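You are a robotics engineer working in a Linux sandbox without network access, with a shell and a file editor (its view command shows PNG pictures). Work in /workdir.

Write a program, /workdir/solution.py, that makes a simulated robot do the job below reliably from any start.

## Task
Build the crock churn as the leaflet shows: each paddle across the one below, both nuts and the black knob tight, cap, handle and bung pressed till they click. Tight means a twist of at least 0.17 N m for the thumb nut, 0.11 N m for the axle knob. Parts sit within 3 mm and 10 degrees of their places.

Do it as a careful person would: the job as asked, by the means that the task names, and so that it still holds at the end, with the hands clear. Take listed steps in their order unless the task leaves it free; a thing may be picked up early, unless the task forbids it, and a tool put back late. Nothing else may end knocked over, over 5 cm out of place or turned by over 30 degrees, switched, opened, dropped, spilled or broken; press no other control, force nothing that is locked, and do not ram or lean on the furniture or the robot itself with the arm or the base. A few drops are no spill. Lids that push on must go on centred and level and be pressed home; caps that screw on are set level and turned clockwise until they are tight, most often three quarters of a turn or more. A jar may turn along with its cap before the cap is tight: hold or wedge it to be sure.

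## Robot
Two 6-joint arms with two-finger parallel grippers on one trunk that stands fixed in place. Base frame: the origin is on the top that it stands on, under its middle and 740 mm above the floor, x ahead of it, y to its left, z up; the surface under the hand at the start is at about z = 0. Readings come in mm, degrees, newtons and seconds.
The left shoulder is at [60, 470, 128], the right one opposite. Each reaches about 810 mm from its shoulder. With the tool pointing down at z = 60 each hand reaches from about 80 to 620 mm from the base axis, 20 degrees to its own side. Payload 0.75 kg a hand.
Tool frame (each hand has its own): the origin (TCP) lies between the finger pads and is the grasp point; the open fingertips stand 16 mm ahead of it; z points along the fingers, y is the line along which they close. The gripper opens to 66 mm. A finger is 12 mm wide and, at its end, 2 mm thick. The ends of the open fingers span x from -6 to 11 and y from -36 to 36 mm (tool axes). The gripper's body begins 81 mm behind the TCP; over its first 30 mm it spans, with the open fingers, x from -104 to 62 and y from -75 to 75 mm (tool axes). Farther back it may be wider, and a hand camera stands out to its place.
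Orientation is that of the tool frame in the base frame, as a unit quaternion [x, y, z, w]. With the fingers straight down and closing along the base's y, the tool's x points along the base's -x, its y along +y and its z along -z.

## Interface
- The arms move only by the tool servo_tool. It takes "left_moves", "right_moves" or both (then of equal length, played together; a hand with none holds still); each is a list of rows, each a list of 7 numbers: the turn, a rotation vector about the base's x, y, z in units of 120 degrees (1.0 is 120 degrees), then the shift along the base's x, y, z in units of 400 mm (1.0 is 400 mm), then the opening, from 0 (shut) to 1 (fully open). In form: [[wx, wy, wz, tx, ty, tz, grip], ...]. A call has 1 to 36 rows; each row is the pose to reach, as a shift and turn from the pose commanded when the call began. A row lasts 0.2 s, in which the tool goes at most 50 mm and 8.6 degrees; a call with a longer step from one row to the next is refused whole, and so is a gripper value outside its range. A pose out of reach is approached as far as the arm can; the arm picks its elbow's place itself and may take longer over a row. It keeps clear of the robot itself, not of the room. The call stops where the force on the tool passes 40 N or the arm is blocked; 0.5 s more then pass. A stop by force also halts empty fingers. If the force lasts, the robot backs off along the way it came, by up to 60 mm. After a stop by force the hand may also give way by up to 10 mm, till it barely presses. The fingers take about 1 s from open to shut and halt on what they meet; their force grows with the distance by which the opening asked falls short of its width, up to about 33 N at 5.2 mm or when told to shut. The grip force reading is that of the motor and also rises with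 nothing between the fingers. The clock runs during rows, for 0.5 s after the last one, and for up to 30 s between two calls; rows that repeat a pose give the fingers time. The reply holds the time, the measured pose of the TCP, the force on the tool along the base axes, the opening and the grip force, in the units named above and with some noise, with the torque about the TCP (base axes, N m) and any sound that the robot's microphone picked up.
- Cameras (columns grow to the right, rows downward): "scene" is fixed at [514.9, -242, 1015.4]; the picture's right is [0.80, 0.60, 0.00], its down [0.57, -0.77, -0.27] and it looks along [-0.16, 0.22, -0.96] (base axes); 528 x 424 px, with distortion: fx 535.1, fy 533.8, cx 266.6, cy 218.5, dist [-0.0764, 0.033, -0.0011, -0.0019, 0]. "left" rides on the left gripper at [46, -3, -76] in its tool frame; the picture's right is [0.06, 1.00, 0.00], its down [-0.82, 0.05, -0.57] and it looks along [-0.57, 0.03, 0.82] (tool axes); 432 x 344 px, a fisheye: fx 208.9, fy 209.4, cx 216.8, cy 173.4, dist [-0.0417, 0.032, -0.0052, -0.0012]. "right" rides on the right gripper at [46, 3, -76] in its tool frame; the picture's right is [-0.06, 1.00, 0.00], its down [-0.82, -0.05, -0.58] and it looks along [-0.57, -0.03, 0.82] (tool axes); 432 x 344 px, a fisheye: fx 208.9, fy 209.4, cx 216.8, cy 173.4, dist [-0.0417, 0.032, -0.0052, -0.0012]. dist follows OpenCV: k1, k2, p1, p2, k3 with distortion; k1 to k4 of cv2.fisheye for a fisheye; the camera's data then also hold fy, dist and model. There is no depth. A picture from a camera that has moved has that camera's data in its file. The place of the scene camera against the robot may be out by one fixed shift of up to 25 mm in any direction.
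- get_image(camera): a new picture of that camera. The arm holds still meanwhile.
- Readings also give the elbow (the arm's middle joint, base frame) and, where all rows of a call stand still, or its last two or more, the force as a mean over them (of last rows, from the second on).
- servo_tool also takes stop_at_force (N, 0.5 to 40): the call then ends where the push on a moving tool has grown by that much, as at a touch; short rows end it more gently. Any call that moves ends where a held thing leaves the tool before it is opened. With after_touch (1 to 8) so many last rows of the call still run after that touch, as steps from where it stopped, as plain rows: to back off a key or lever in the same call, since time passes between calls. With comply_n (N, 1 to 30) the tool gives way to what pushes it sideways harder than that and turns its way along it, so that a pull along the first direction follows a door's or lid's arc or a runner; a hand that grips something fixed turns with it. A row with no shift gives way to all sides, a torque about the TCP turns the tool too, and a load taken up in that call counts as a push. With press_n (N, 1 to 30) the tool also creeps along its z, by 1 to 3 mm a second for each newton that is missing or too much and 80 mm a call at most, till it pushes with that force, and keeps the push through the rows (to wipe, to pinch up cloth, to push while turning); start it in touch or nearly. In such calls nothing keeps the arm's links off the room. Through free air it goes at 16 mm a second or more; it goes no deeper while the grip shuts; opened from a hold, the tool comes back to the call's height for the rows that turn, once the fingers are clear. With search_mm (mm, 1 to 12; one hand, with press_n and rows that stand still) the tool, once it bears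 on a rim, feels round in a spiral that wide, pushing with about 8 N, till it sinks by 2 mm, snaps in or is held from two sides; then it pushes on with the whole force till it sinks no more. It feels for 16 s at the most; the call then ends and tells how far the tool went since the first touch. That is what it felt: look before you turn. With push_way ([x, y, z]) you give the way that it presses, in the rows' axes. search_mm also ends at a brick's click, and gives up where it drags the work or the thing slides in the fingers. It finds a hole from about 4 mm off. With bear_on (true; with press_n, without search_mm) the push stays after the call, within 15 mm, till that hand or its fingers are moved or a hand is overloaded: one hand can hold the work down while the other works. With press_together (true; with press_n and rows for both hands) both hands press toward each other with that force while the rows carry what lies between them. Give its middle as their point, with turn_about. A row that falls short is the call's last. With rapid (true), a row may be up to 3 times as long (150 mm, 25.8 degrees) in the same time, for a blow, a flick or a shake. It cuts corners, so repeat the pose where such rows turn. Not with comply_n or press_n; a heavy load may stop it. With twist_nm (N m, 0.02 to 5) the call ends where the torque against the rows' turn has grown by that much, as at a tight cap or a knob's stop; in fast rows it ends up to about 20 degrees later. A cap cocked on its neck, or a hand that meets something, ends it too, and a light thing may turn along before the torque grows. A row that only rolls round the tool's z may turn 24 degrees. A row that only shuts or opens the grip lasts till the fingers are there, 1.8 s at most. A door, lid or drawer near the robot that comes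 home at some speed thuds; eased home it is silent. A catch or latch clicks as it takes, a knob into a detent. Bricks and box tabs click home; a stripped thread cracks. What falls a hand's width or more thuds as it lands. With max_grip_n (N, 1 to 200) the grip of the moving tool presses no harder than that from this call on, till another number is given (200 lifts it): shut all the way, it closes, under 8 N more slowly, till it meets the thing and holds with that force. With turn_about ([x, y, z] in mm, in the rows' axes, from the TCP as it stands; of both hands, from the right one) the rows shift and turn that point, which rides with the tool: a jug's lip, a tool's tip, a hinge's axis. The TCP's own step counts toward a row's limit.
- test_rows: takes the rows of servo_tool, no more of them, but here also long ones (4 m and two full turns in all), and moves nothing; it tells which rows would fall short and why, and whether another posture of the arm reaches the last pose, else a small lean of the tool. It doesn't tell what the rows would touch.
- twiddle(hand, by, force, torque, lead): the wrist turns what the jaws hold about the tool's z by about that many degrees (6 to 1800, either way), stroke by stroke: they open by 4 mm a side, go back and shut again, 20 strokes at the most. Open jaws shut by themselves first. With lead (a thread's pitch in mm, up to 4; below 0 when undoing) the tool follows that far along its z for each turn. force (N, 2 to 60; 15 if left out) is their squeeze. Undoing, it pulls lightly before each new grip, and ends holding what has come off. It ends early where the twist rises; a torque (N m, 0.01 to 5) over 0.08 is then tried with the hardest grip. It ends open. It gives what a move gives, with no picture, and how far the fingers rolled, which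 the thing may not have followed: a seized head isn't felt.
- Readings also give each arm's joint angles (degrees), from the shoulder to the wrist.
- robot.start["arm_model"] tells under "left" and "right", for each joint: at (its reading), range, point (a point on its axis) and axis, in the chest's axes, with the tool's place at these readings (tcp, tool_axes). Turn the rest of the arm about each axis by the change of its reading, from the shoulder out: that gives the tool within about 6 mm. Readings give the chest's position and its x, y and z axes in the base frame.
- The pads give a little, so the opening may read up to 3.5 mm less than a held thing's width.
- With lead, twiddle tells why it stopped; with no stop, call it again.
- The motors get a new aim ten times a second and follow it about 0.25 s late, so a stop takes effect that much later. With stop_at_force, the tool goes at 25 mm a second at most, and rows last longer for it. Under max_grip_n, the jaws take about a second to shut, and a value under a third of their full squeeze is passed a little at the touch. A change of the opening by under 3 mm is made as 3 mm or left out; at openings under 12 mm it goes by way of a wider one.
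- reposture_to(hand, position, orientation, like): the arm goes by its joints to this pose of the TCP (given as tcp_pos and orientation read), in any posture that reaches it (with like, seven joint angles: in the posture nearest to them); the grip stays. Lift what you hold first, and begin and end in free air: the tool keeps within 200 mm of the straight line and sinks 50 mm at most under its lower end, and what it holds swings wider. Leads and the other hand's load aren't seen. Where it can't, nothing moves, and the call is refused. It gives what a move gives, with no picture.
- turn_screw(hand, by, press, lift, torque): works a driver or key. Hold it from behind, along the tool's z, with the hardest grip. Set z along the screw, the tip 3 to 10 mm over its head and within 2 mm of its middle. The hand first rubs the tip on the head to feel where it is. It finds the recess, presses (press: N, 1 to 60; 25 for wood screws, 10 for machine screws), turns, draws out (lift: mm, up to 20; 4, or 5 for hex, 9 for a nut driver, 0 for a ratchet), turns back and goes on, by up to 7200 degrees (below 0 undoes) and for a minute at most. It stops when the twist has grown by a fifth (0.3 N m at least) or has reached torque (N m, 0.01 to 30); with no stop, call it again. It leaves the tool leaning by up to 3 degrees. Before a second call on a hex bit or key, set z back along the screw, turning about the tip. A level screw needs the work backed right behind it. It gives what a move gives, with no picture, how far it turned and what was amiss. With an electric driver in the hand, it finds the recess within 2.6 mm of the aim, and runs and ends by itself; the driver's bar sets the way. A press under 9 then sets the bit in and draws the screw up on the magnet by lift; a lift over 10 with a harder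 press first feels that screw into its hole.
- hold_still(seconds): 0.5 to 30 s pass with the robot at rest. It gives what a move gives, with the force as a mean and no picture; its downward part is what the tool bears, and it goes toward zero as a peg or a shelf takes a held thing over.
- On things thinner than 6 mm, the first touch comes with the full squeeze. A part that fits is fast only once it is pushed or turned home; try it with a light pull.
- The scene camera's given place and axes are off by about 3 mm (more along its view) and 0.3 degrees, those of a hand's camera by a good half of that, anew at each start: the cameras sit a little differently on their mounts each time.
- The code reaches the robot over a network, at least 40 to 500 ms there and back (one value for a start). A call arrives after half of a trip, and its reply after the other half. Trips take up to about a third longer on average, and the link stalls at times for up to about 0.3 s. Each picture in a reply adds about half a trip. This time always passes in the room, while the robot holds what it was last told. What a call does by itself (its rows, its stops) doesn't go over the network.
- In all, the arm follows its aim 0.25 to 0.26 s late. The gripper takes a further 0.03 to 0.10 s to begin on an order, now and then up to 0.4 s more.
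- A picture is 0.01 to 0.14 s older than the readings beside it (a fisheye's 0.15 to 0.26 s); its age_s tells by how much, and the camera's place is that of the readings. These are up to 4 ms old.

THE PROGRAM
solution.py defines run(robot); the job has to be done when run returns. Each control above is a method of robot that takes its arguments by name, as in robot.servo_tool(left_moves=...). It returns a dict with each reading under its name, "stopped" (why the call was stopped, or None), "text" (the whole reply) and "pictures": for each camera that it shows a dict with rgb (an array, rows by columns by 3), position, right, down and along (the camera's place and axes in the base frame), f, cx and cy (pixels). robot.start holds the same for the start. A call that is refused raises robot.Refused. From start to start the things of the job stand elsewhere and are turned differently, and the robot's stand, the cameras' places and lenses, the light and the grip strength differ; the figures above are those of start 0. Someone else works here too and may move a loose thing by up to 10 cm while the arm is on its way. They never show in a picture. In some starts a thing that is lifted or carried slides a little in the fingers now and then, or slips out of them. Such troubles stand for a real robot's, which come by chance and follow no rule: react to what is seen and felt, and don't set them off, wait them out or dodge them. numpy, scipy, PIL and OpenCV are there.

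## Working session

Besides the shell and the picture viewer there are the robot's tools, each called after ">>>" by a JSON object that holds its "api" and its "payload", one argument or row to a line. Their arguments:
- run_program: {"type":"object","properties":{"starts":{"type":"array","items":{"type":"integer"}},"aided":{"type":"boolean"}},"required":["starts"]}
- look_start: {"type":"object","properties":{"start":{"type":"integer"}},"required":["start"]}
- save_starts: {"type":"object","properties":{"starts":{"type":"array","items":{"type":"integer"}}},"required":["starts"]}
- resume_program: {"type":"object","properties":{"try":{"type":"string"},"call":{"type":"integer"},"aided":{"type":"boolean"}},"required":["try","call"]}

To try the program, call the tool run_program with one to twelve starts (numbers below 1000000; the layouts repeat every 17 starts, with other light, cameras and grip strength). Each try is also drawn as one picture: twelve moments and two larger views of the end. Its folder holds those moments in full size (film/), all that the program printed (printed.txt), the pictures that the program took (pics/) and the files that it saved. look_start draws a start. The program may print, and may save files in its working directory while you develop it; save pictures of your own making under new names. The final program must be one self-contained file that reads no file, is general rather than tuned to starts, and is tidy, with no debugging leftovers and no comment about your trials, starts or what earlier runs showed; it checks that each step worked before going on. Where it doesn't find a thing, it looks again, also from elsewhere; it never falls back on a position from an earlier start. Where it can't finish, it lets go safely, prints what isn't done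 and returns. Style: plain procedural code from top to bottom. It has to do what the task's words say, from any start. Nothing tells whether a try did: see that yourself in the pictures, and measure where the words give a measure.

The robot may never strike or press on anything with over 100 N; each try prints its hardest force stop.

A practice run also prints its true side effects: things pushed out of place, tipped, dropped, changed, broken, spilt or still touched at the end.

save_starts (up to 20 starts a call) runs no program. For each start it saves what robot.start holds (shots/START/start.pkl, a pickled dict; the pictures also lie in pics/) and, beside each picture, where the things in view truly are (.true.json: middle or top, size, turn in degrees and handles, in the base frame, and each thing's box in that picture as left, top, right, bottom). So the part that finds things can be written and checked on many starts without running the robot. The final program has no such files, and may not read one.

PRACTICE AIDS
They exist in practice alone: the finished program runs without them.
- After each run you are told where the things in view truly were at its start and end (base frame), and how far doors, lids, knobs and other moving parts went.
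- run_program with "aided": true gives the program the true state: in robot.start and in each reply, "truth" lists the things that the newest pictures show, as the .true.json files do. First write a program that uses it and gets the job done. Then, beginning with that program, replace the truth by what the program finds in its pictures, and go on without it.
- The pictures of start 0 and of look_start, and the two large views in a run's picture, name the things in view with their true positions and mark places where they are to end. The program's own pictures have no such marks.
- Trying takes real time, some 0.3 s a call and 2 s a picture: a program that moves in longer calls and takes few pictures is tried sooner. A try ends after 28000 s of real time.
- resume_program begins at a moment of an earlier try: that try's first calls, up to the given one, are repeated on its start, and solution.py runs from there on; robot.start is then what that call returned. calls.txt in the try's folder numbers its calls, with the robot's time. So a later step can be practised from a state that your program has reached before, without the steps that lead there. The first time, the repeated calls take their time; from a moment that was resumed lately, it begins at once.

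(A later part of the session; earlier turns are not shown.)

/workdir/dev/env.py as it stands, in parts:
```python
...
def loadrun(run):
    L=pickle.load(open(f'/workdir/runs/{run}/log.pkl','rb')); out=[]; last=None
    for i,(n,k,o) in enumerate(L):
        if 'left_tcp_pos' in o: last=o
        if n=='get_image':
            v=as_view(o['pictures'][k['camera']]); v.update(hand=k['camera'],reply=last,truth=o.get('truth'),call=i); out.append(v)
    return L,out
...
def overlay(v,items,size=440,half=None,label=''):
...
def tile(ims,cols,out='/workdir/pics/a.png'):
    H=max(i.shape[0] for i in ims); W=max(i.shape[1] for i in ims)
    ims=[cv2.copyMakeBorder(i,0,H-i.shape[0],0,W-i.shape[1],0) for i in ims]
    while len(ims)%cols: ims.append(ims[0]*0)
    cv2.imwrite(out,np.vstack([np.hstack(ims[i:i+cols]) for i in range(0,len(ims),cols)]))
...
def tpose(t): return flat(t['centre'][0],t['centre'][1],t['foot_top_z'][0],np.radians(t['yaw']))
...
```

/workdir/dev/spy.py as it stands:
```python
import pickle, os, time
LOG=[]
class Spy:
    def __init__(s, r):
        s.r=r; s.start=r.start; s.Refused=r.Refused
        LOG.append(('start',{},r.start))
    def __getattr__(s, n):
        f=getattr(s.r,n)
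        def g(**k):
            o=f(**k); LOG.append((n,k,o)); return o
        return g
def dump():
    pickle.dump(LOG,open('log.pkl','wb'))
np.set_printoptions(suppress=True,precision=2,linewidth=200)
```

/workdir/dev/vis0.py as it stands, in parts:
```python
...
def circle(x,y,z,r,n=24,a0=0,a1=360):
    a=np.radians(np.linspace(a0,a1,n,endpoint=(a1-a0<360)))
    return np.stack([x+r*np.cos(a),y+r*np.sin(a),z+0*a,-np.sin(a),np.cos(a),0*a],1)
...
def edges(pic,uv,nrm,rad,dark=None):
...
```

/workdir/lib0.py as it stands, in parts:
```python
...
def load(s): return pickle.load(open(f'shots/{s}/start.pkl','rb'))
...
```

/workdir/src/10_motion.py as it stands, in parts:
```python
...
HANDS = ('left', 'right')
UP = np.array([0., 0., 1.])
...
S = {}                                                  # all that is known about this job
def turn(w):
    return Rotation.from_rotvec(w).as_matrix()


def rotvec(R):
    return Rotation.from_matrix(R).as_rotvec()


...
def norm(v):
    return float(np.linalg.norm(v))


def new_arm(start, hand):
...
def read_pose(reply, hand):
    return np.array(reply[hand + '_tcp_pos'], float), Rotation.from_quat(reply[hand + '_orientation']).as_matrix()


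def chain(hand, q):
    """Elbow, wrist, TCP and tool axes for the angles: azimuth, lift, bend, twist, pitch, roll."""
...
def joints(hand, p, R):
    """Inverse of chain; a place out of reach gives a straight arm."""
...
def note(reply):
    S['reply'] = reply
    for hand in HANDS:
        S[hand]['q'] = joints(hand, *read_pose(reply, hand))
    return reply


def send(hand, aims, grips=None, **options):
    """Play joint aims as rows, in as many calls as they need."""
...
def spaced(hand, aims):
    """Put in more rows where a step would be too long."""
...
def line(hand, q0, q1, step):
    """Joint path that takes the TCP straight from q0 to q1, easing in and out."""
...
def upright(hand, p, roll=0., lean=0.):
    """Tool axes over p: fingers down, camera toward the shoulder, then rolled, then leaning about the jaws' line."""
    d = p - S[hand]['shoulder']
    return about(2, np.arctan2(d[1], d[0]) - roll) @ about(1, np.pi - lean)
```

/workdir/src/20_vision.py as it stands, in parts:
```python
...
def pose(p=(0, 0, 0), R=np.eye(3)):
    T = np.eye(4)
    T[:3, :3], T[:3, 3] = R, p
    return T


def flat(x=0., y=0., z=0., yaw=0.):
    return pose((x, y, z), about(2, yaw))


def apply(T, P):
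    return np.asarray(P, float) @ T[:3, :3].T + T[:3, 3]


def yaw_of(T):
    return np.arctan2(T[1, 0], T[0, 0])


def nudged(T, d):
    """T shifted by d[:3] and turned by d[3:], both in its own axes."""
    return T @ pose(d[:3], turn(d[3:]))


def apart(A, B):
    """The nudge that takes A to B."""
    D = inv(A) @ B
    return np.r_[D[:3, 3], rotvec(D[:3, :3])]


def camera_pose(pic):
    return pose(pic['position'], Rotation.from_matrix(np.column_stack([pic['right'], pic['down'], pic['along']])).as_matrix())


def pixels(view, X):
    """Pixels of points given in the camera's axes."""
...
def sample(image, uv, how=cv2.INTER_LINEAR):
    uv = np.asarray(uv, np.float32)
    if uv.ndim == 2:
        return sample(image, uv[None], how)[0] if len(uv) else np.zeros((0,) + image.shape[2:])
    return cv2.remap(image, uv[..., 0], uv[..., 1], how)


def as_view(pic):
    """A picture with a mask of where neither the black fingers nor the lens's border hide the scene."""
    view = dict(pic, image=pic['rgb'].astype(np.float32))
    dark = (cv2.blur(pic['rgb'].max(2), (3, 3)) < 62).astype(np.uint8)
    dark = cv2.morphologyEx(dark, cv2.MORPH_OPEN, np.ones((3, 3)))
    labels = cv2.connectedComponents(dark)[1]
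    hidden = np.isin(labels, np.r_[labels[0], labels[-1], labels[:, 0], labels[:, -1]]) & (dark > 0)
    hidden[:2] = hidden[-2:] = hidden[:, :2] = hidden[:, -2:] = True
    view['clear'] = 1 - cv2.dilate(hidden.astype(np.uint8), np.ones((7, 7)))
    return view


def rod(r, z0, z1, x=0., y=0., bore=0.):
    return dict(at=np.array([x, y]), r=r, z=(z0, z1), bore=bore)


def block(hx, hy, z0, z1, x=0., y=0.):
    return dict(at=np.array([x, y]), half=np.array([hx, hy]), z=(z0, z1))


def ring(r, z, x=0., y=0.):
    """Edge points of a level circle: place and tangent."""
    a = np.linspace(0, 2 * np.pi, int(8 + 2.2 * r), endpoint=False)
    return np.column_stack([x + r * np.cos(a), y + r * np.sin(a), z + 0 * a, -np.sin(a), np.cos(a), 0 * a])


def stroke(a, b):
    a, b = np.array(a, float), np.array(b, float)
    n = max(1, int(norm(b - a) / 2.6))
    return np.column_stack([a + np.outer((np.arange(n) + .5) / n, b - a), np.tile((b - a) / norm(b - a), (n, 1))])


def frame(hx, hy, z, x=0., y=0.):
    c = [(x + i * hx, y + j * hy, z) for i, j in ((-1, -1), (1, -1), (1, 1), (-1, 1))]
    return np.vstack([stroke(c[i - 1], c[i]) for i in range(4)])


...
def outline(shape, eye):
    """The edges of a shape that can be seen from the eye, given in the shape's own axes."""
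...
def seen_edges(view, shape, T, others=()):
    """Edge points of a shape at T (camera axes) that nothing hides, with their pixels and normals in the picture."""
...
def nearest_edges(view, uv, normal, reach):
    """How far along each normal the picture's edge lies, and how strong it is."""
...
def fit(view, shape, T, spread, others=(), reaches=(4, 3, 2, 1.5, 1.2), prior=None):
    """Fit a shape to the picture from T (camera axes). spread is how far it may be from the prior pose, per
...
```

View /workdir/pics/a.png

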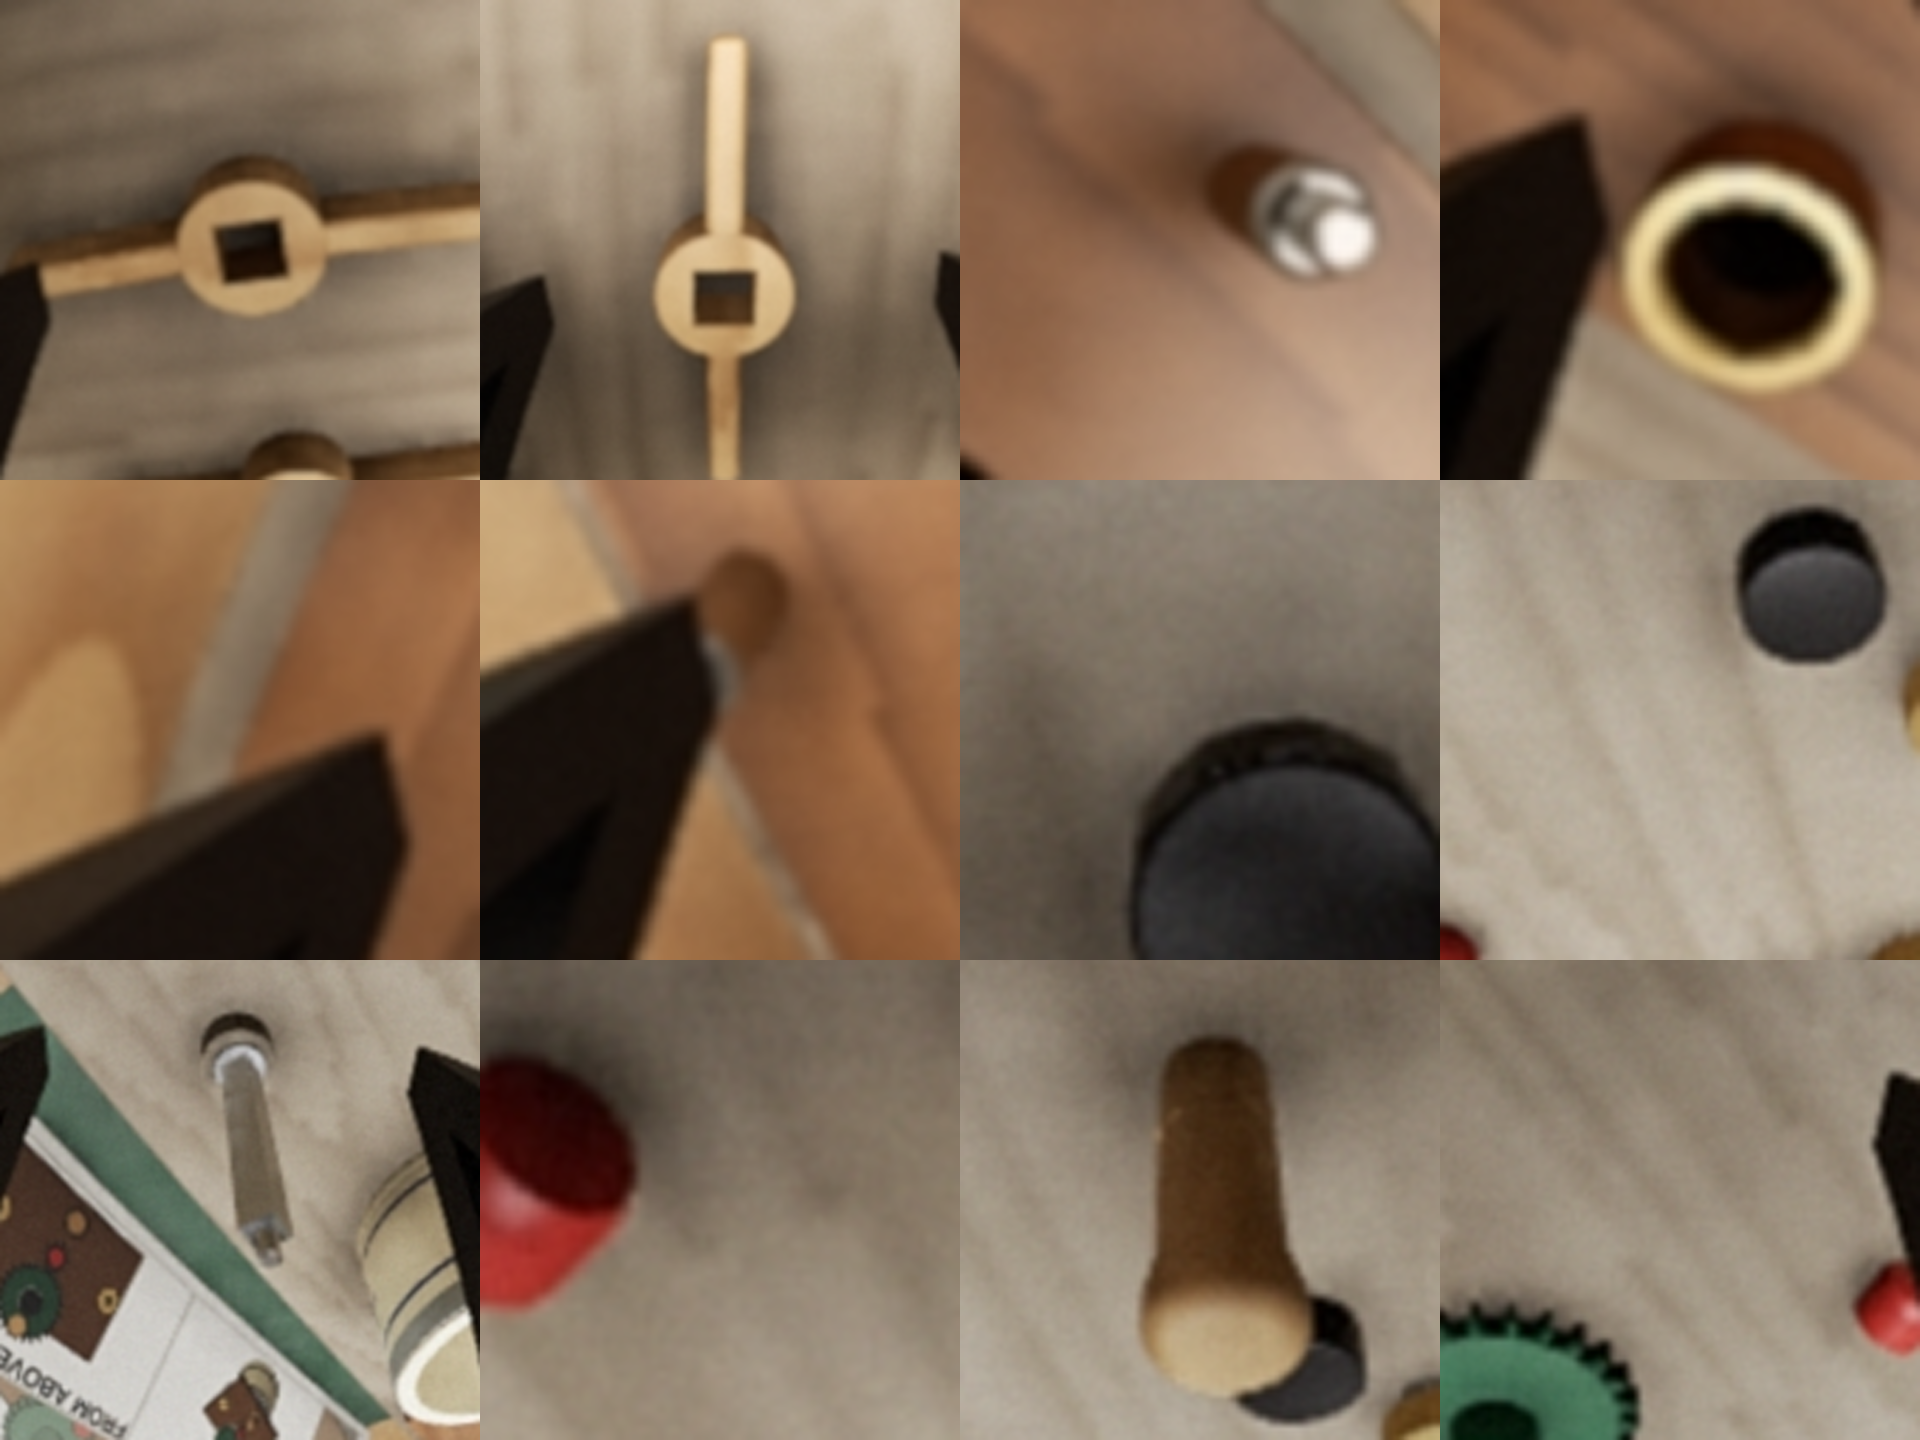

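```bash
cd /workdir && python3 - <<'E'
s=open('src/20_vision.py').read()
a=s.index('def as_view'); b=s.index('def rod(')
s=s[:a]+'''def as_view(pic):
    """A picture with a mask of where the lens shows anything."""
    lit = cv2.blur(pic['rgb'].max(2), (5, 5)) > 6
    v, u = np.indices(lit.shape)
    out = np.hypot(u - pic['cx'], v - pic['cy'])
    clear = (out < np.percentile(out[lit], 99.5) - 4) | (pic['model'] != 'fisheye')
    clear[:4] = clear[-4:] = clear[:, :4] = clear[:, -4:] = False
    return dict(pic, image=pic['rgb'].astype(np.float32), clear=clear.astype(np.uint8))


def finger_lines(gap, side):
    """Corners of a finger's outline as its camera sees it: outer ridge, tip, inner edge."""
    return np.array([(15.7, 17.7, -20), (8.5, 2.3, 16), (8.5, 0, 16), (-1.15, 0, 16), (-18.5, 4.9, -30)]) * (1, side, 1) + (
        0, side * gap / 2, 0)


def hide_fingers(view, mount, gap):
    for side in (-1, 1):
        c = finger_lines(gap, side)
        c = np.vstack([c[0] + (8, side * 70, -12), c[0] + (8, side * 3, -12), c, c[4] + (c[4] - c[3]) * .9])
        uv = pixels(view, apply(inv(mount), np.vstack([np.linspace(a, b, 6) for a, b in zip(c, c[1:])])))
        far = view['cx'] + side * 400
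        uv = np.vstack([(far, uv[0, 1]), uv, (uv[-1, 0], 400), (far, 400)]).round().astype(np.int32)
        cv2.fillPoly(view['clear'], [uv], 0)
        cv2.polylines(view['clear'], [uv], True, 0, 5)


'''+s[b:]
s+='''

def ortho(view, C, centre, half, step):
    """The picture laid on the level plane through centre, and where it is clear. Rows run along y."""
    g = np.arange(-half, half + 1) * step
    X = apply(inv(C), centre + np.stack([*np.meshgrid(g, g), np.zeros((len(g), len(g)))], -1))
    uv = pixels(view, X)
    return sample(view['image'], uv), sample(view['clear'], uv, cv2.INTER_NEAREST) * (X[..., 2] > 0)


def search(view, C, shape, guess, radius, yaws, most=3):
    """The likeliest places of an upright shape within radius of the guess, by the run of its edges."""
    eye, centre = C[:3, 3], guess[:3, 3] + shape['face'] * UP
    grain = norm(eye - centre) / view['f']
    step = max(.8 * grain, shape['size'] / 45)
    kernels = []
    for yaw in yaws:
        T = flat(*guess[:3, 3], yaw)
        E = outline(shape, apply(inv(T), eye))
        a, b = [(eye + (P - eye) * (centre[2] - eye[2]) / (P[:, 2:] - eye[2]) - centre)[:, :2] / step
                for P in (apply(T, E[:, :3]), apply(T, E[:, :3] + E[:, 3:]))]
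        kernels.append((a.round().astype(int), np.round(np.arctan2(*(b - a).T[::-1]) * 12 / np.pi).astype(int) % 12))
    n, rim = int(radius / step) + 1, max(np.abs(k[0]).max() for k in kernels)
    image, clear = ortho(view, C, centre, n + rim, step)
    gx, gy = [cv2.Sobel(image, cv2.CV_32F, *d) * grain / step / 8 for d in ((1, 0), (0, 1))]
    c, s = (gy * gy - gx * gx).sum(2), -2 * (gx * gy).sum(2)
    runs = [np.sqrt(np.maximum(c * np.cos(a) + s * np.sin(a) - .5 * np.hypot(c, s), 0) * 2) for a in np.arange(12) * np.pi / 6]
    runs = [np.where(clear, g / (g + 10), .2).astype(np.float32) for g in runs]
    score = np.array([sum(runs[k][rim + y:rim + y + 2 * n + 1, rim + x:rim + x + 2 * n + 1] for (x, y), k in zip(*kernel))
                      / len(kernel[1]) for kernel in kernels])
    best, found = score.max(0), []
    for _ in range(most):
        y, x = np.unravel_index(best.argmax(), best.shape)
        if best[y, x] > 0:
            found.append((float(best[y, x]), flat(*(guess[:3, 3] + step * np.array([x - n, y - n, 0])),
                                                  yaws[score[:, y, x].argmax()])))
        cv2.circle(best, (int(x), int(y)), int(10 / step) + 1, 0, -1)
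    return found
'''
open('src/20_vision.py','w').write(s)
E
cat > dev/shapes.py <<'E'
DIMS=dict(
 crock=dict(rz=80,lx=79.5,lw=9.8,sr=2.45,st=100.3,sx=70,ro=58,ri=49.7,bo=10.8,bi=4.05,bz=17.6),
 plate=dict(w=83,d=59,t=10,rc=7.5,hx=70,rh=3.4,by=-37.1,bz=22,bo=13,bi=9.1,ay=45,ar=5,az=32,tr=2.6,tz=41),
 paddle=dict(r=12,h=13,q=5.4,l=44,w=3,bz=12.5),
 shaft=dict(cr=9,c0=13,c1=16,q=5,qz=98,pr=2.9,pz=108),
 pinion=dict(r=9.7,h=12,q=5.4),
 wheel=dict(r=29.7,h=8,hr=11,hz=22,br=5.5,py=23,pr=2.7,pz=20),
 nut=dict(r=12.5,h=12,b=3.1), cap=dict(r=9,h=14), knob=dict(r=12.5,h=12),
 handle=dict(r=8,hr=9.5,h0=40,h1=46.5), bung=dict(r=12,h0=11,h=20,pr=8.5))
def mk(name,p):
    if name=='crock':
        z=p['rz']; lug=lambda s:[stroke((s*p['lx'],-p['lw'],z),(s*p['lx'],p['lw'],z))]+[stroke((s*60,j*p['lw'],z),(s*p['lx'],j*p['lw'],z)) for j in (-1,1)]
        return dict(solids=[rod(p['sr'],z,p['st'],p['sx']),rod(p['sr'],z,p['st'],-p['sx'])],unseen=[rod(57.3,0,z-.5,bore=50.5),block(10,9.3,z-8,z-.5,69),block(10,9.3,z-8,z-.5,-69)],
          marks=[ring(p['ro'],z),ring(p['ri'],z),ring(p['bo'],p['bz']),ring(p['bi'],p['bz'])]+lug(1)+lug(-1),face=80,size=80,turn=180)
    if name=='plate':
        t=p['t']
        return dict(solids=[block(p['w'],p['d'],0,t),rod(p['bo'],t,p['bz'],0,p['by'],p['bi']),rod(p['ar'],t,p['az'],0,p['ay']),rod(p['tr'],p['az'],p['tz'],0,p['ay'])],
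          marks=[ring(p['rc'],t),ring(p['rh'],t,p['hx']),ring(p['rh'],t,-p['hx'])],face=10,size=100,turn=360)
    if name=='paddle':
        return dict(solids=[rod(p['r'],0,p['h'])]+[block((p['l']-11)/2,p['w'],0,p['bz'],s*(p['l']+11)/2) for s in (-1,1)],marks=[frame(p['q'],p['q'],p['h'])],face=13,size=44,turn=180)
    if name=='shaft':
        return dict(solids=[block(p['q'],p['q'],p['c1'],p['qz']),rod(p['pr'],p['qz'],p['pz']),rod(p['cr'],p['c0'],p['c1'])],face=55,size=9,turn=90)
    if name=='pinion': return dict(solids=[],marks=[ring(p['r'],p['h']),frame(p['q'],p['q'],p['h'])],face=12,size=15,turn=90)
    if name=='wheel':
        return dict(solids=[rod(p['hr'],p['h'],p['hz'],bore=p['br']),rod(p['pr'],p['h'],p['pz'],0,p['py'])],marks=[ring(p['r'],p['h'])],face=8,size=35,turn=360)
    if name=='nut': return dict(solids=[rod(p['r'],0,p['h'])],marks=[ring(p['b'],p['h'])],face=12,size=12.5,turn=0)
    if name in('cap','knob'): return dict(solids=[rod(p['r'],0,p['h'])],face=p['h'],size=p['r'],turn=0)
    if name=='handle': return dict(solids=[rod(p['r'],0,p['h0']),rod(p['hr'],p['h0'],p['h1'])],face=25,size=9.5,turn=0)
    if name=='bung': return dict(solids=[rod(p['pr'],0,p['h0']),rod(p['r'],p['h0'],p['h'])],face=20,size=12,turn=0)
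NAMES={'churn crock':'crock','gear plate':'plate','churn paddle':'paddle','dasher shaft':'shaft','brass pinion':'pinion','crank wheel':'wheel','thumb nut':'nut','shaft cap':'cap','axle knob':'knob','crank handle':'handle','cork bung':'bung'}
FING=dict(solids=[],marks=[stroke(c[i],c[i+1]) for c in [finger_lines(66,s) for s in (-1,1)] for i in (0,2,3)])
def loads(q):
    a,b,c=np.cos([q[1],q[2]-q[1],q[2]-q[1]+q[4]])
    return np.array([-(.6*a+.35*b+.08*c),.8*b+.2*c,c])
def campred(h,q,mount,x):
    dq=x[:6].copy(); dq[[1,2,4]]+=x[6:9]*loads(q)
    return pose(*chain(h,q+dq)[2:])@nudged(mount,x[9:15])
E
cat > dev/ba2.py <<'E'
exec(open('dev/env.py').read()); exec(open('dev/shapes.py').read())
# sequential calibration on the logs, collects (view, thing) pairs for the big adjustment
out=[]; ims=[]
for run in ['007_start0','007_start8','007_start15']:
    L,V=loadrun(run); st=L[0][2]
    for h in HANDS: new_arm(st,h)
    for h in HANDS:
        mount=inv(pose(*read_pose(st,h)))@camera_pose(st['pictures'][h])
        T,H,sc=fit(as_view(st['pictures'][h]),FING,inv(mount),np.array([1.5,1.5,2,.002,.002,.002]),reaches=(8,6,4,3,2,1.5)); m2=inv(T)
        x=np.zeros(15); P=np.diag(np.r_[np.radians([.7,.7,.7,2,2,2,1,1,1]),.3,.3,.4,np.radians([.25,.2,.2])]**2); rec=[]
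        for i,v in enumerate(V):
            if v['hand']!=h: continue
            hide_fingers(v,m2,66); read=camera_pose(v)@inv(mount); q=joints(h,read[:3,3],read[:3,:3]); got=[]
            for t in sorted(v['truth'],key=lambda t:-t['size'][0]):
                if t['name'] not in NAMES or t['tilt']>1: continue
                n=NAMES[t['name']]; sh=mk(n,DIMS[n]); W=tpose(t); C=campred(h,q,m2,x); T0=inv(C)@W
                d=norm(T0[:3,3])
                if d>(330 if n in('crock','plate') else 240): continue
                if len(seen_edges(v,sh,T0)[0])<.7*len(outline(sh,inv(T0)[:3,3])): continue
                J=np.column_stack([apart(T0,inv(campred(h,q,m2,x+e))@W)/1e-5 for e in np.eye(15)*1e-5])
                F=np.diag([.5,.5,.4,.003,.003,.01])**2; cov=J@P@J.T+F
                T1=T0
                if cov[0,0]+cov[1,1]>9:
                    if n not in('crock','plate','wheel','paddle'): continue
                    c=search(v,C,sh,W,20,yaw_of(W)+np.radians([-4,-2,0,2,4]))
                    T1=inv(C)@c[0][1]
                T,H,sc=fit(v,sh,T1,cov,prior=T0)
                got.append('%s %.2f'%(n,sc))
                if sc<.45: continue
                K=P@J.T@inv(cov+inv(H+np.eye(6)*1e-6)); x=x+K@apart(T0,T); P=P-K@J@P
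                rec.append((v,q,n,t))
            print(run,h,i,' '.join(got))
        print(np.degrees(x[:9]),x[9:12],np.degrees(x[12:]))
        out.append((run,h,S[h],m2,x,rec))
pickle.dump(out,open('/tmp/ba2.pkl','wb'))
E
time python3 dev/ba2.py | cut -c1-170 | awk 'NR%3==0 || /^\[/'
```

```text
007_start0 left 3 crock 0.83
007_start0 left 6 crock 0.75
007_start0 left 9 crock 0.76
007_start0 left 12 crock 0.77
007_start0 left 29 wheel 0.53 bung 0.34
007_start0 left 32 pinion 0.38 nut 0.38 nut 0.31 knob 0.52 bung 0.58 cap 0.42
007_start0 left 35 nut 0.31 nut 0.41 knob 0.54
007_start0 left 38 nut 0.61 nut 0.45 knob 0.61 bung 0.63 handle 0.61 cap 0.53
007_start0 left 41 shaft 0.77
[-0.83 -2.14  0.63  3.13  0.29 -1.04 -1.98 -1.2   0.11] [-0.43  0.53  1.08] [ 0.27 -0.06  0.12]
007_start0 right 16 crock 0.72
007_start0 right 19 crock 0.70
007_start0 right 22 plate 0.74 paddle 0.77
007_start0 right 25 plate 0.84 paddle 0.71
[ 0.19 -0.   -0.14 -1.31 -0.48  0.53  1.12  0.73 -1.03] [-0.2   0.3  -1.11] [-0.17  0.03  0.12]
007_start8 left 16 crock 0.84
007_start8 left 19 crock 0.82
007_start8 left 30 wheel 0.73 knob 0.57 bung 0.81 handle 0.66
007_start8 left 33 crock 0.68 pinion 0.76 nut 0.55 cap 0.43
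007_start8 left 36 nut 0.65 knob 0.55 bung 0.71
007_start8 left 39 knob 0.62 bung 0.70
007_start8 left 42 wheel 0.73 bung 0.64
007_start8 left 45 
[ 0.36  0.22 -0.36 -1.93 -0.42 -4.36  0.9   0.18  0.37] [-1.45 -0.12  0.29] [-0.17 -0.15  0.47]
007_start8 right 1 crock 0.77
007_start8 right 4 crock 0.78
007_start8 right 7 plate 0.66 crock 0.76
007_start8 right 10 plate 0.70 crock 0.74
007_start8 right 13 crock 0.76
007_start8 right 22 plate 0.68
007_start8 right 25 paddle 0.18 paddle 0.34
[-0.06 -0.86 -3.8  -0.65  1.52  2.09  0.2   3.49  0.66] [-0.27  0.31  0.29] [ 0.08 -0.04  0.12]
007_start15 left 16 crock 0.76
007_start15 left 19 crock 0.77
007_start15 left 30 wheel 0.64
007_start15 left 33 crock 0.63 pinion 0.61 nut 0.59 nut 0.55
007_start15 left 36 nut 0.65 knob 0.56 bung 0.69 cap 0.53
007_start15 left 39 knob 0.58 bung 0.65 handle 0.58
007_start15 left 42 cap 0.49
007_start15 left 45 
[-0.14  0.8   0.38 -1.35 -3.02 -5.09  0.91  0.24  1.19] [-1.54 -0.5  -1.27] [ 0.65 -0.16  0.52]
007_start15 right 1 crock 0.80
007_start15 right 4 crock 0.80
007_start15 right 7 crock 0.79
007_start15 right 10 crock 0.78
007_start15 right 13 crock 0.77
007_start15 right 22 plate 0.70
007_start15 right 25 paddle 0.59 paddle 0.68
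[-0.81  0.94 -0.62  2.71 -1.23  1.08  0.65  2.04 -1.31] [0.22 0.29 1.18] [0.21 0.15 0.01]
real	0m4.989s
user	0m4.294s
sys	0m0.806s
```

```bash
cd /workdir && cat > dev/ba3.py <<'E'
exec(open('dev/env.py').read()); exec(open('dev/shapes.py').read())
D=pickle.load(open('/tmp/ba2.pkl','rb'))
idx={}; val=[]; pri=[]; sig=[]
def var(k,v,p,s):
    if k not in idx: idx[k]=len(val); val.append(v); pri.append(p); sig.append(s)
    return idx[k]
for n in DIMS:
    for k,v in DIMS[n].items(): var((n,k),v,v,1.5)
var('cx',0,0,1); var('cy',0,0,1); var('f',0,0,1)
ks=np.r_[np.radians([.7,.7,.7,2,2,2,1,1,1]),.3,.3,.4,np.radians([.15,.15,.15])]
obs=[]
for run,h,arm,m2,x,rec in D:
    ia=[var((run,h,j),x[j],0,ks[j]) for j in range(15)]
    for v,q,n,t in rec:
        io=[var((run,n,tuple(t['centre']),j),0,0,s) for j,s in enumerate([.35,.35,.05 if n!='plate' else .4,.006])]
        iv=[var((run,v['call'],j),0,0,s) for j,s in enumerate([.15,.15,.15,.0008,.0008,.0008])]
        obs.append((arm,h,m2,ia,v,q,n,tpose(t),io,iv))
val=np.array(val,float); pri=np.array(pri,float); sig=np.array(sig); real=shaded
def Tof(o,val):
    arm,h,m2,ia,v,q,n,W,io,iv=o; S[h]=arm
    return inv(nudged(campred(h,q,m2,val[ia]),val[iv]))@W@flat(*val[io])
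for reach in (3,2.5,2,1.5,1.5,1.2,1.2,1.2):
    A=np.diag(1/sig**2); b=(pri-val)/sig**2; rs=[]
    for o in obs:
        arm,h,m2,ia,v,q,n,W,io,iv=o; T=Tof(o,val); eye=inv(T)[:3,3]; par={k:val[idx[n,k]] for k in DIMS[n]}; rec=[]
        v=dict(v,cx=v['cx']+val[idx['cx']],cy=v['cy']+val[idx['cy']],f=v['f']+val[idx['f']],fy=v['fy']+val[idx['f']])
        def sh(s,P,e): rec.append(real(s,P,e)); return rec[-1]
        shaded=sh; E=outline(mk(n,par),eye); shaded=lambda s,P,e: rec[0]
        uv=pixels(v,apply(T,E[:,:3])); al=pixels(v,apply(T,E[:,:3]+.1*E[:,3:]))-uv; nn=al[:,::-1]*(1,-1)/(np.linalg.norm(al,axis=1)[:,None]+1e-12)
        cols=[];ii=[]
        for k in par:
            try: c=((pixels(v,apply(T,outline(mk(n,{**par,k:par[k]+1e-6}),eye)[:,:3]))-uv)*nn).sum(1)/1e-6
            except Exception: c=((pixels(v,apply(T,outline(mk(n,{**par,k:par[k]-1e-6}),eye)[:,:3]))-uv)*nn).sum(1)/-1e-6
            cols.append(c); ii.append(idx[n,k])
        shaded=real
        for j in ia+io+iv:
            w=val.copy(); w[j]+=1e-6; cols.append(((pixels(v,apply(Tof(o,w),E[:,:3]))-uv)*nn).sum(1)/1e-6); ii.append(j)
        cols+=[nn[:,0],nn[:,1],((uv-(v['cx'],v['cy']))*nn).sum(1)/v['f']]; ii+=[idx['cx'],idx['cy'],idx['f']]
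        J=np.column_stack(cols); ok=sample(v['clear'],uv,cv2.INTER_NEAREST)>0
        off,st=nearest_edges(v,uv,nn,reach); w=ok*np.clip((st-5)/25,0,1)/(1+(off/(.3*reach))**2)/.25
        A[np.ix_(ii,ii)]+=J.T@(J*w[:,None]); b[ii]+=J.T@(w*off); rs+=list(abs(off[ok]))
    val+=np.linalg.solve(A,b); print(reach,np.median(rs))
sd=np.sqrt(np.diag(inv(A)))
for n in DIMS:
    print(n,' '.join('%s=%.2f(%.2f)'%(k,val[idx[n,k]],sd[idx[n,k]]) for k in DIMS[n]))
    DIMS[n]={k:val[idx[n,k]] for k in DIMS[n]}
print([(val[idx[k]],sd[idx[k]]) for k in('cx','cy','f')])
for run,h,*_ in D:
    x=val[[idx[run,h,j] for j in range(15)]]; print(run,h,np.degrees(x[:9]),x[9:12],np.degrees(x[12:]))
ims=[]
for n in DIMS:
    c=sorted([o for o in obs if o[6]==n],key=lambda o:norm(Tof(o,val)[:3,3]))
    for o in c[:2]: ims.append(overlay(o[4],[(mk(n,DIMS[n]),Tof(o,val))],330,label=n))
tile(ims,6)
E
time python3 dev/ba3.py
```

```text
3 0.7457987070083618
2.5 0.3641057461500168
2 0.2860415279865265
1.5 0.2620096430182457
1.5 0.25305449217557907
1.2 0.24736417829990387
1.2 0.24525342881679535
1.2 0.24344178289175034
crock rz=83.08(0.10) lx=79.82(0.04) lw=9.85(0.01) sr=2.18(0.01) st=102.95(0.11) sx=70.18(0.04) ro=58.37(0.03) ri=49.87(0.02) bo=10.81(0.02) bi=4.01(0.02) bz=21.70(0.14)
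plate w=83.10(0.05) d=58.88(0.04) t=9.38(0.16) rc=7.67(0.03) hx=70.05(0.06) rh=3.56(0.03) by=-37.16(0.03) bz=20.92(0.16) bo=12.85(0.02) bi=9.27(0.03) ay=45.56(0.05) ar=4.52(0.03) az=30.59(0.19) tr=2.09(0.03) tz=40.40(0.18)
paddle r=11.96(0.02) h=12.13(0.06) q=5.10(0.04) l=43.41(0.06) w=2.77(0.02) bz=11.31(0.05)
shaft cr=8.74(0.04) c0=16.62(0.32) c1=17.94(0.23) q=4.96(0.02) qz=98.17(0.18) pr=2.66(0.04) pz=108.38(0.18)
pinion r=9.61(0.04) h=11.13(0.17) q=5.34(0.05)
wheel r=29.21(0.03) h=7.74(0.14) hr=10.76(0.02) hz=21.64(0.13) br=5.43(0.03) py=23.63(0.06) pr=2.72(0.03) pz=20.32(0.15)
nut r=12.12(0.02) h=11.50(0.09) b=3.32(0.03)
cap r=8.27(0.03) h=13.04(0.10)
knob r=11.86(0.03) h=11.81(0.08)
handle r=7.81(0.04) hr=9.17(0.04) h0=40.24(0.24) h1=47.77(0.13)
bung r=11.89(0.02) h0=9.39(0.11) h=18.92(0.09) pr=7.76(0.07)
[(np.float64(0.5726178412198658), np.float64(0.14451916022290243)), (np.float64(0.24125746965142608), np.float64(0.12272233361406162)), (np.float64(0.017266717513474424), np.float64(0.08314421928897002))]
007_start0 left [-0.75 -1.48 -0.33  2.94  0.34 -0.99 -1.21 -0.06 -0.16] [-0.61  0.87 -1.04] [0.04 0.13 0.24]
007_start0 right [ 0.43 -0.19  0.4  -1.45 -0.5   0.92  0.03  0.09 -0.59] [ 0.   -0.34 -0.33] [-0.1   0.16  0.12]
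007_start8 left [ 0.19  0.25 -0.05 -1.83 -0.52 -4.07  0.35 -0.2   0.65] [-0.5  -0.94  0.86] [-0.23  0.09  0.17]
007_start8 right [-0.25 -0.78 -1.55 -0.32  1.53  1.94 -0.36  1.1   0.45] [-0.36  0.38 -0.24] [-0.05  0.1   0.18]
007_start15 left [-0.11  0.78  0.59 -1.24 -3.11 -4.8   0.43  0.17  0.69] [-1.79 -0.91 -1.64] [ 0.27 -0.03  0.39]
007_start15 right [-0.85  1.58  0.58  2.74 -0.84  1.09  1.08  0.49 -0.54] [ 0.56 -0.39  1.17] [-0.06  0.24  0.03]
real	0m12.277s
user	0m12.333s
sys	0m0.268s
```

View /workdir/pics/a.png

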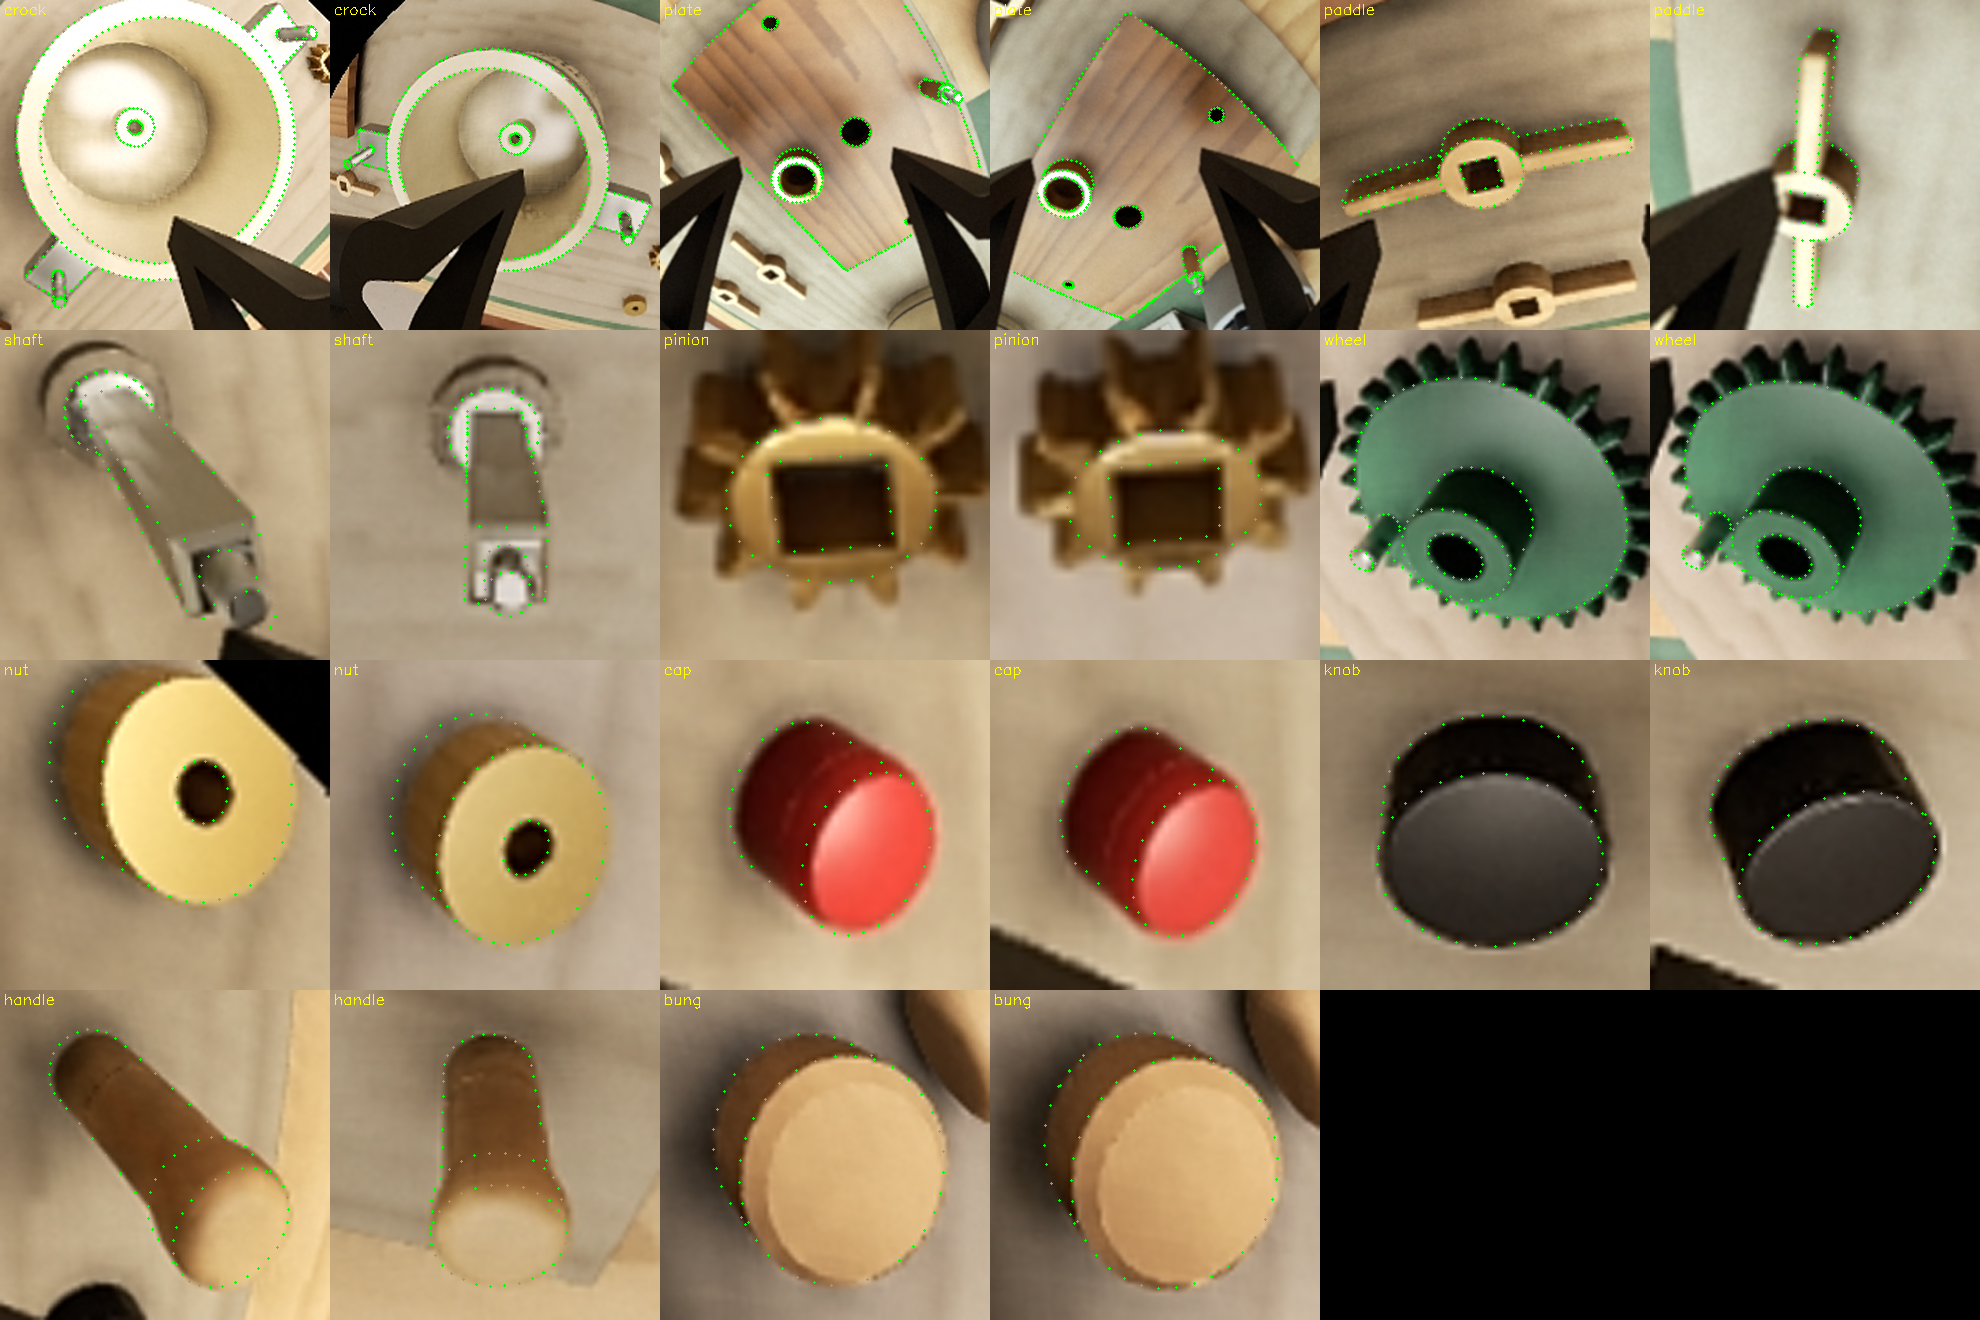

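```bash
cd /workdir && cat > dev/t.py <<'E'
exec(open('dev/env.py').read())
def jac(h,q):
    T=pose(*chain(h,q)[2:]); J=[]
    for e in np.eye(6)*1e-6:
        p,R=chain(h,q+e)[2:]; J.append(np.r_[(p-T[:3,3])/1e3,rotvec(R@T[:3,:3].T)]/1e-6)
    return np.array(J).T
for run,h in [('007_start0','left'),('007_start8','right'),('007_start15','right'),('005_start1','right'),('005_start4','right')]:
    L=pickle.load(open(f'runs/{run}/log.pkl','rb')); st=L[0][2]
    for hh in HANDS: new_arm(st,hh)
    p0,R0=read_pose(st,h); rows=[]; dp=np.zeros(3); dR=np.eye(3)
    for n,k,o in L[1:]:
        if n=='servo_tool' and h+'_moves' in k:
            if o['stopped'] or 'out of reach' in o['text']: break
            r=np.array(k[h+'_moves'][-1]); dp=dp+r[3:6]*400; dR=turn(r[:3]*np.radians(120))@dR
            q=joints(h,*read_pose(o,h)); tau=jac(h,q).T@np.r_[o[h+'_wrist_force'],o[h+'_wrist_torque']]
            rows.append((dp,dR,q,tau))
    def res(x):
        out=[]
        for dp,dR,q,tau in rows:
            aim=joints(h,p0+x[:3]+dp,dR@turn(x[3:6])@R0)
            out.append(np.degrees(aim-q)+x[6:12]*tau-x[12:18])
        return np.array(out)
    r=least_squares(lambda x:np.r_[res(x).ravel(),x[12:]*.1,x[:3]*.01],np.zeros(18),loss='soft_l1',f_scale=.1); x=r.x
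    print(run,len(rows),'init cmd offset',x[:3],np.degrees(x[3:6]),'deg/Nm',x[6:12].round(3),'const',x[12:],'\n  rms',res(x).std(0),'tau range',np.abs([r[3] for r in rows]).max(0), 'start wrench',st[h+'_wrist_force'])
E
python3 dev/t.py
```

```text
007_start0 32 init cmd offset [-1.47  2.14  8.52] [-1.11 -0.79  0.  ] deg/Nm [ 0.45 -0.63  0.08  0.11  0.01  2.4 ] const [ 0.02  1.76 -0.16  0.04 -0.25 -0.  ] 
  rms [0.17 0.72 0.49 0.11 0.29 0.14] tau range [0.83 2.57 5.06 0.25 4.1  0.16] start wrench [0.7, -0.3, -1.0]
007_start8 24 init cmd offset [-0.41 -0.49  7.85] [ 1.   -0.79 -0.02] deg/Nm [ 0.48 -0.07  0.15 -0.   -0.03  3.58] const [-0.05  0.71 -0.42  0.03 -0.06 -0.  ] 
  rms [0.13 0.65 0.47 0.08 0.31 0.19] tau range [0.78 2.45 4.71 0.31 4.04 0.15] start wrench [-0.8, -0.6, 0.3]
007_start15 24 init cmd offset [-0.85 -1.62 11.06] [ 1.05 -0.78 -0.06] deg/Nm [ 0.47 -0.07  0.08 -0.05  0.03  3.3 ] const [-0.02  1.05 -0.49 -0.02  0.28 -0.  ] 
  rms [0.18 0.43 0.26 0.13 0.19 0.22] tau range [0.68 2.53 5.07 0.26 4.33 0.14] start wrench [-0.4, -1.1, -0.2]
005_start1 221 init cmd offset [-3.52 -6.55  4.61] [ 0.94  0.29 -0.15] deg/Nm [ 0.52 -0.21  0.11 -0.07 -0.03  2.69] const [-0.07  2.15  1.44  0.19 -0.18 -0.  ] 
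  rms [0.19 0.52 0.45 0.16 0.33 0.14] tau range [0.83 2.34 4.35 0.41 3.28 0.17] start wrench [-1.0, -0.6, 0.8]
005_start4 221 init cmd offset [-5.28  3.36 -3.88] [1.16 0.55 0.63] deg/Nm [ 0.43 -0.29  0.12 -0.04 -0.01  2.47] const [ 0.73  0.04 -0.36  0.25 -0.05 -0.  ] 
  rms [0.19 0.46 0.33 0.09 0.25 0.13] tau range [0.99 2.47 4.69 0.54 3.52 0.16] start wrench [-0.2, -0.2, 0.5]
```

```bash
cd /workdir && cat > dev/e6.py <<'E'
np.set_printoptions(suppress=True,precision=2,linewidth=200)
def run(robot):
    robot=Spy(robot); S['robot']=robot
    for h in HANDS: new_arm(robot.start,h)
    def sync(h,p):
        R=upright(h,p); t=time.time()
        r=note(robot.reposture_to(hand=h,position=list(map(float,p)),orientation=Rotation.from_matrix(R).as_quat().tolist()))
        S[h]['aim']=joints(h,p,R); print('sync',h,r['time_s'],r['stopped'],np.degrees(S[h]['aim']-S[h]['q']),[l for l in r['text'].split('\n') if not l.startswith(('left_','right_','time_s','chest'))],time.time()-t)
    sync('left',np.array([380.,470,250])); sync('right',np.array([380.,-470,250]))
    h='right'
    def st(tag):
        r=S['reply']; print(tag,r['time_s'],np.degrees(S[h]['aim']-S[h]['q']),r[h+'_tcp_pos'],r[h+'_wrist_force'])
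    def raw(p,step=40,rest=2):
        a=spaced(h,line(h,S[h]['aim'],joints(h,p,upright(h,p)),step)); send(h,a+a[-1:]*rest)
    for s in (.5,2,8):
        t=time.time(); note(robot.hold_still(seconds=s)); st('hold %.1f real %.1f'%(s,time.time()-t))
    p=np.array([545.,-470,200]); raw(p); st('out')
    p[2]=160; raw(p,10); st('down')
    for s in (.5,.5,1,2,4,8,16):
        t=time.time(); note(robot.hold_still(seconds=s)); st('hold %.1f real %.1f'%(s,time.time()-t))
    for i in range(10):
        p[2]-=2; raw(p,2); st('step')
    for i in range(4):
        p[2]-=5; raw(p,1); st('slow')
    for i in range(3):
        p[2]-=10; raw(p,10); st('fast')
    for i in range(6):
        p[2]+=10; raw(p,5); st('up')
    for j in (3,4):
        for d in [.1]*8+[-.1]*10:
            a=S[h]['aim'].copy(); a[j]+=np.radians(d); send(h,[a,a]); st('j%d'%j)
    sync(h,p+[0,0,50]); raw(p,10); st('down'); raw(p+[0,0,40],10); st('up')
    dump()
E
cat src/10_motion.py dev/spy.py dev/e6.py > solution.py
```

```text
(no output)
```

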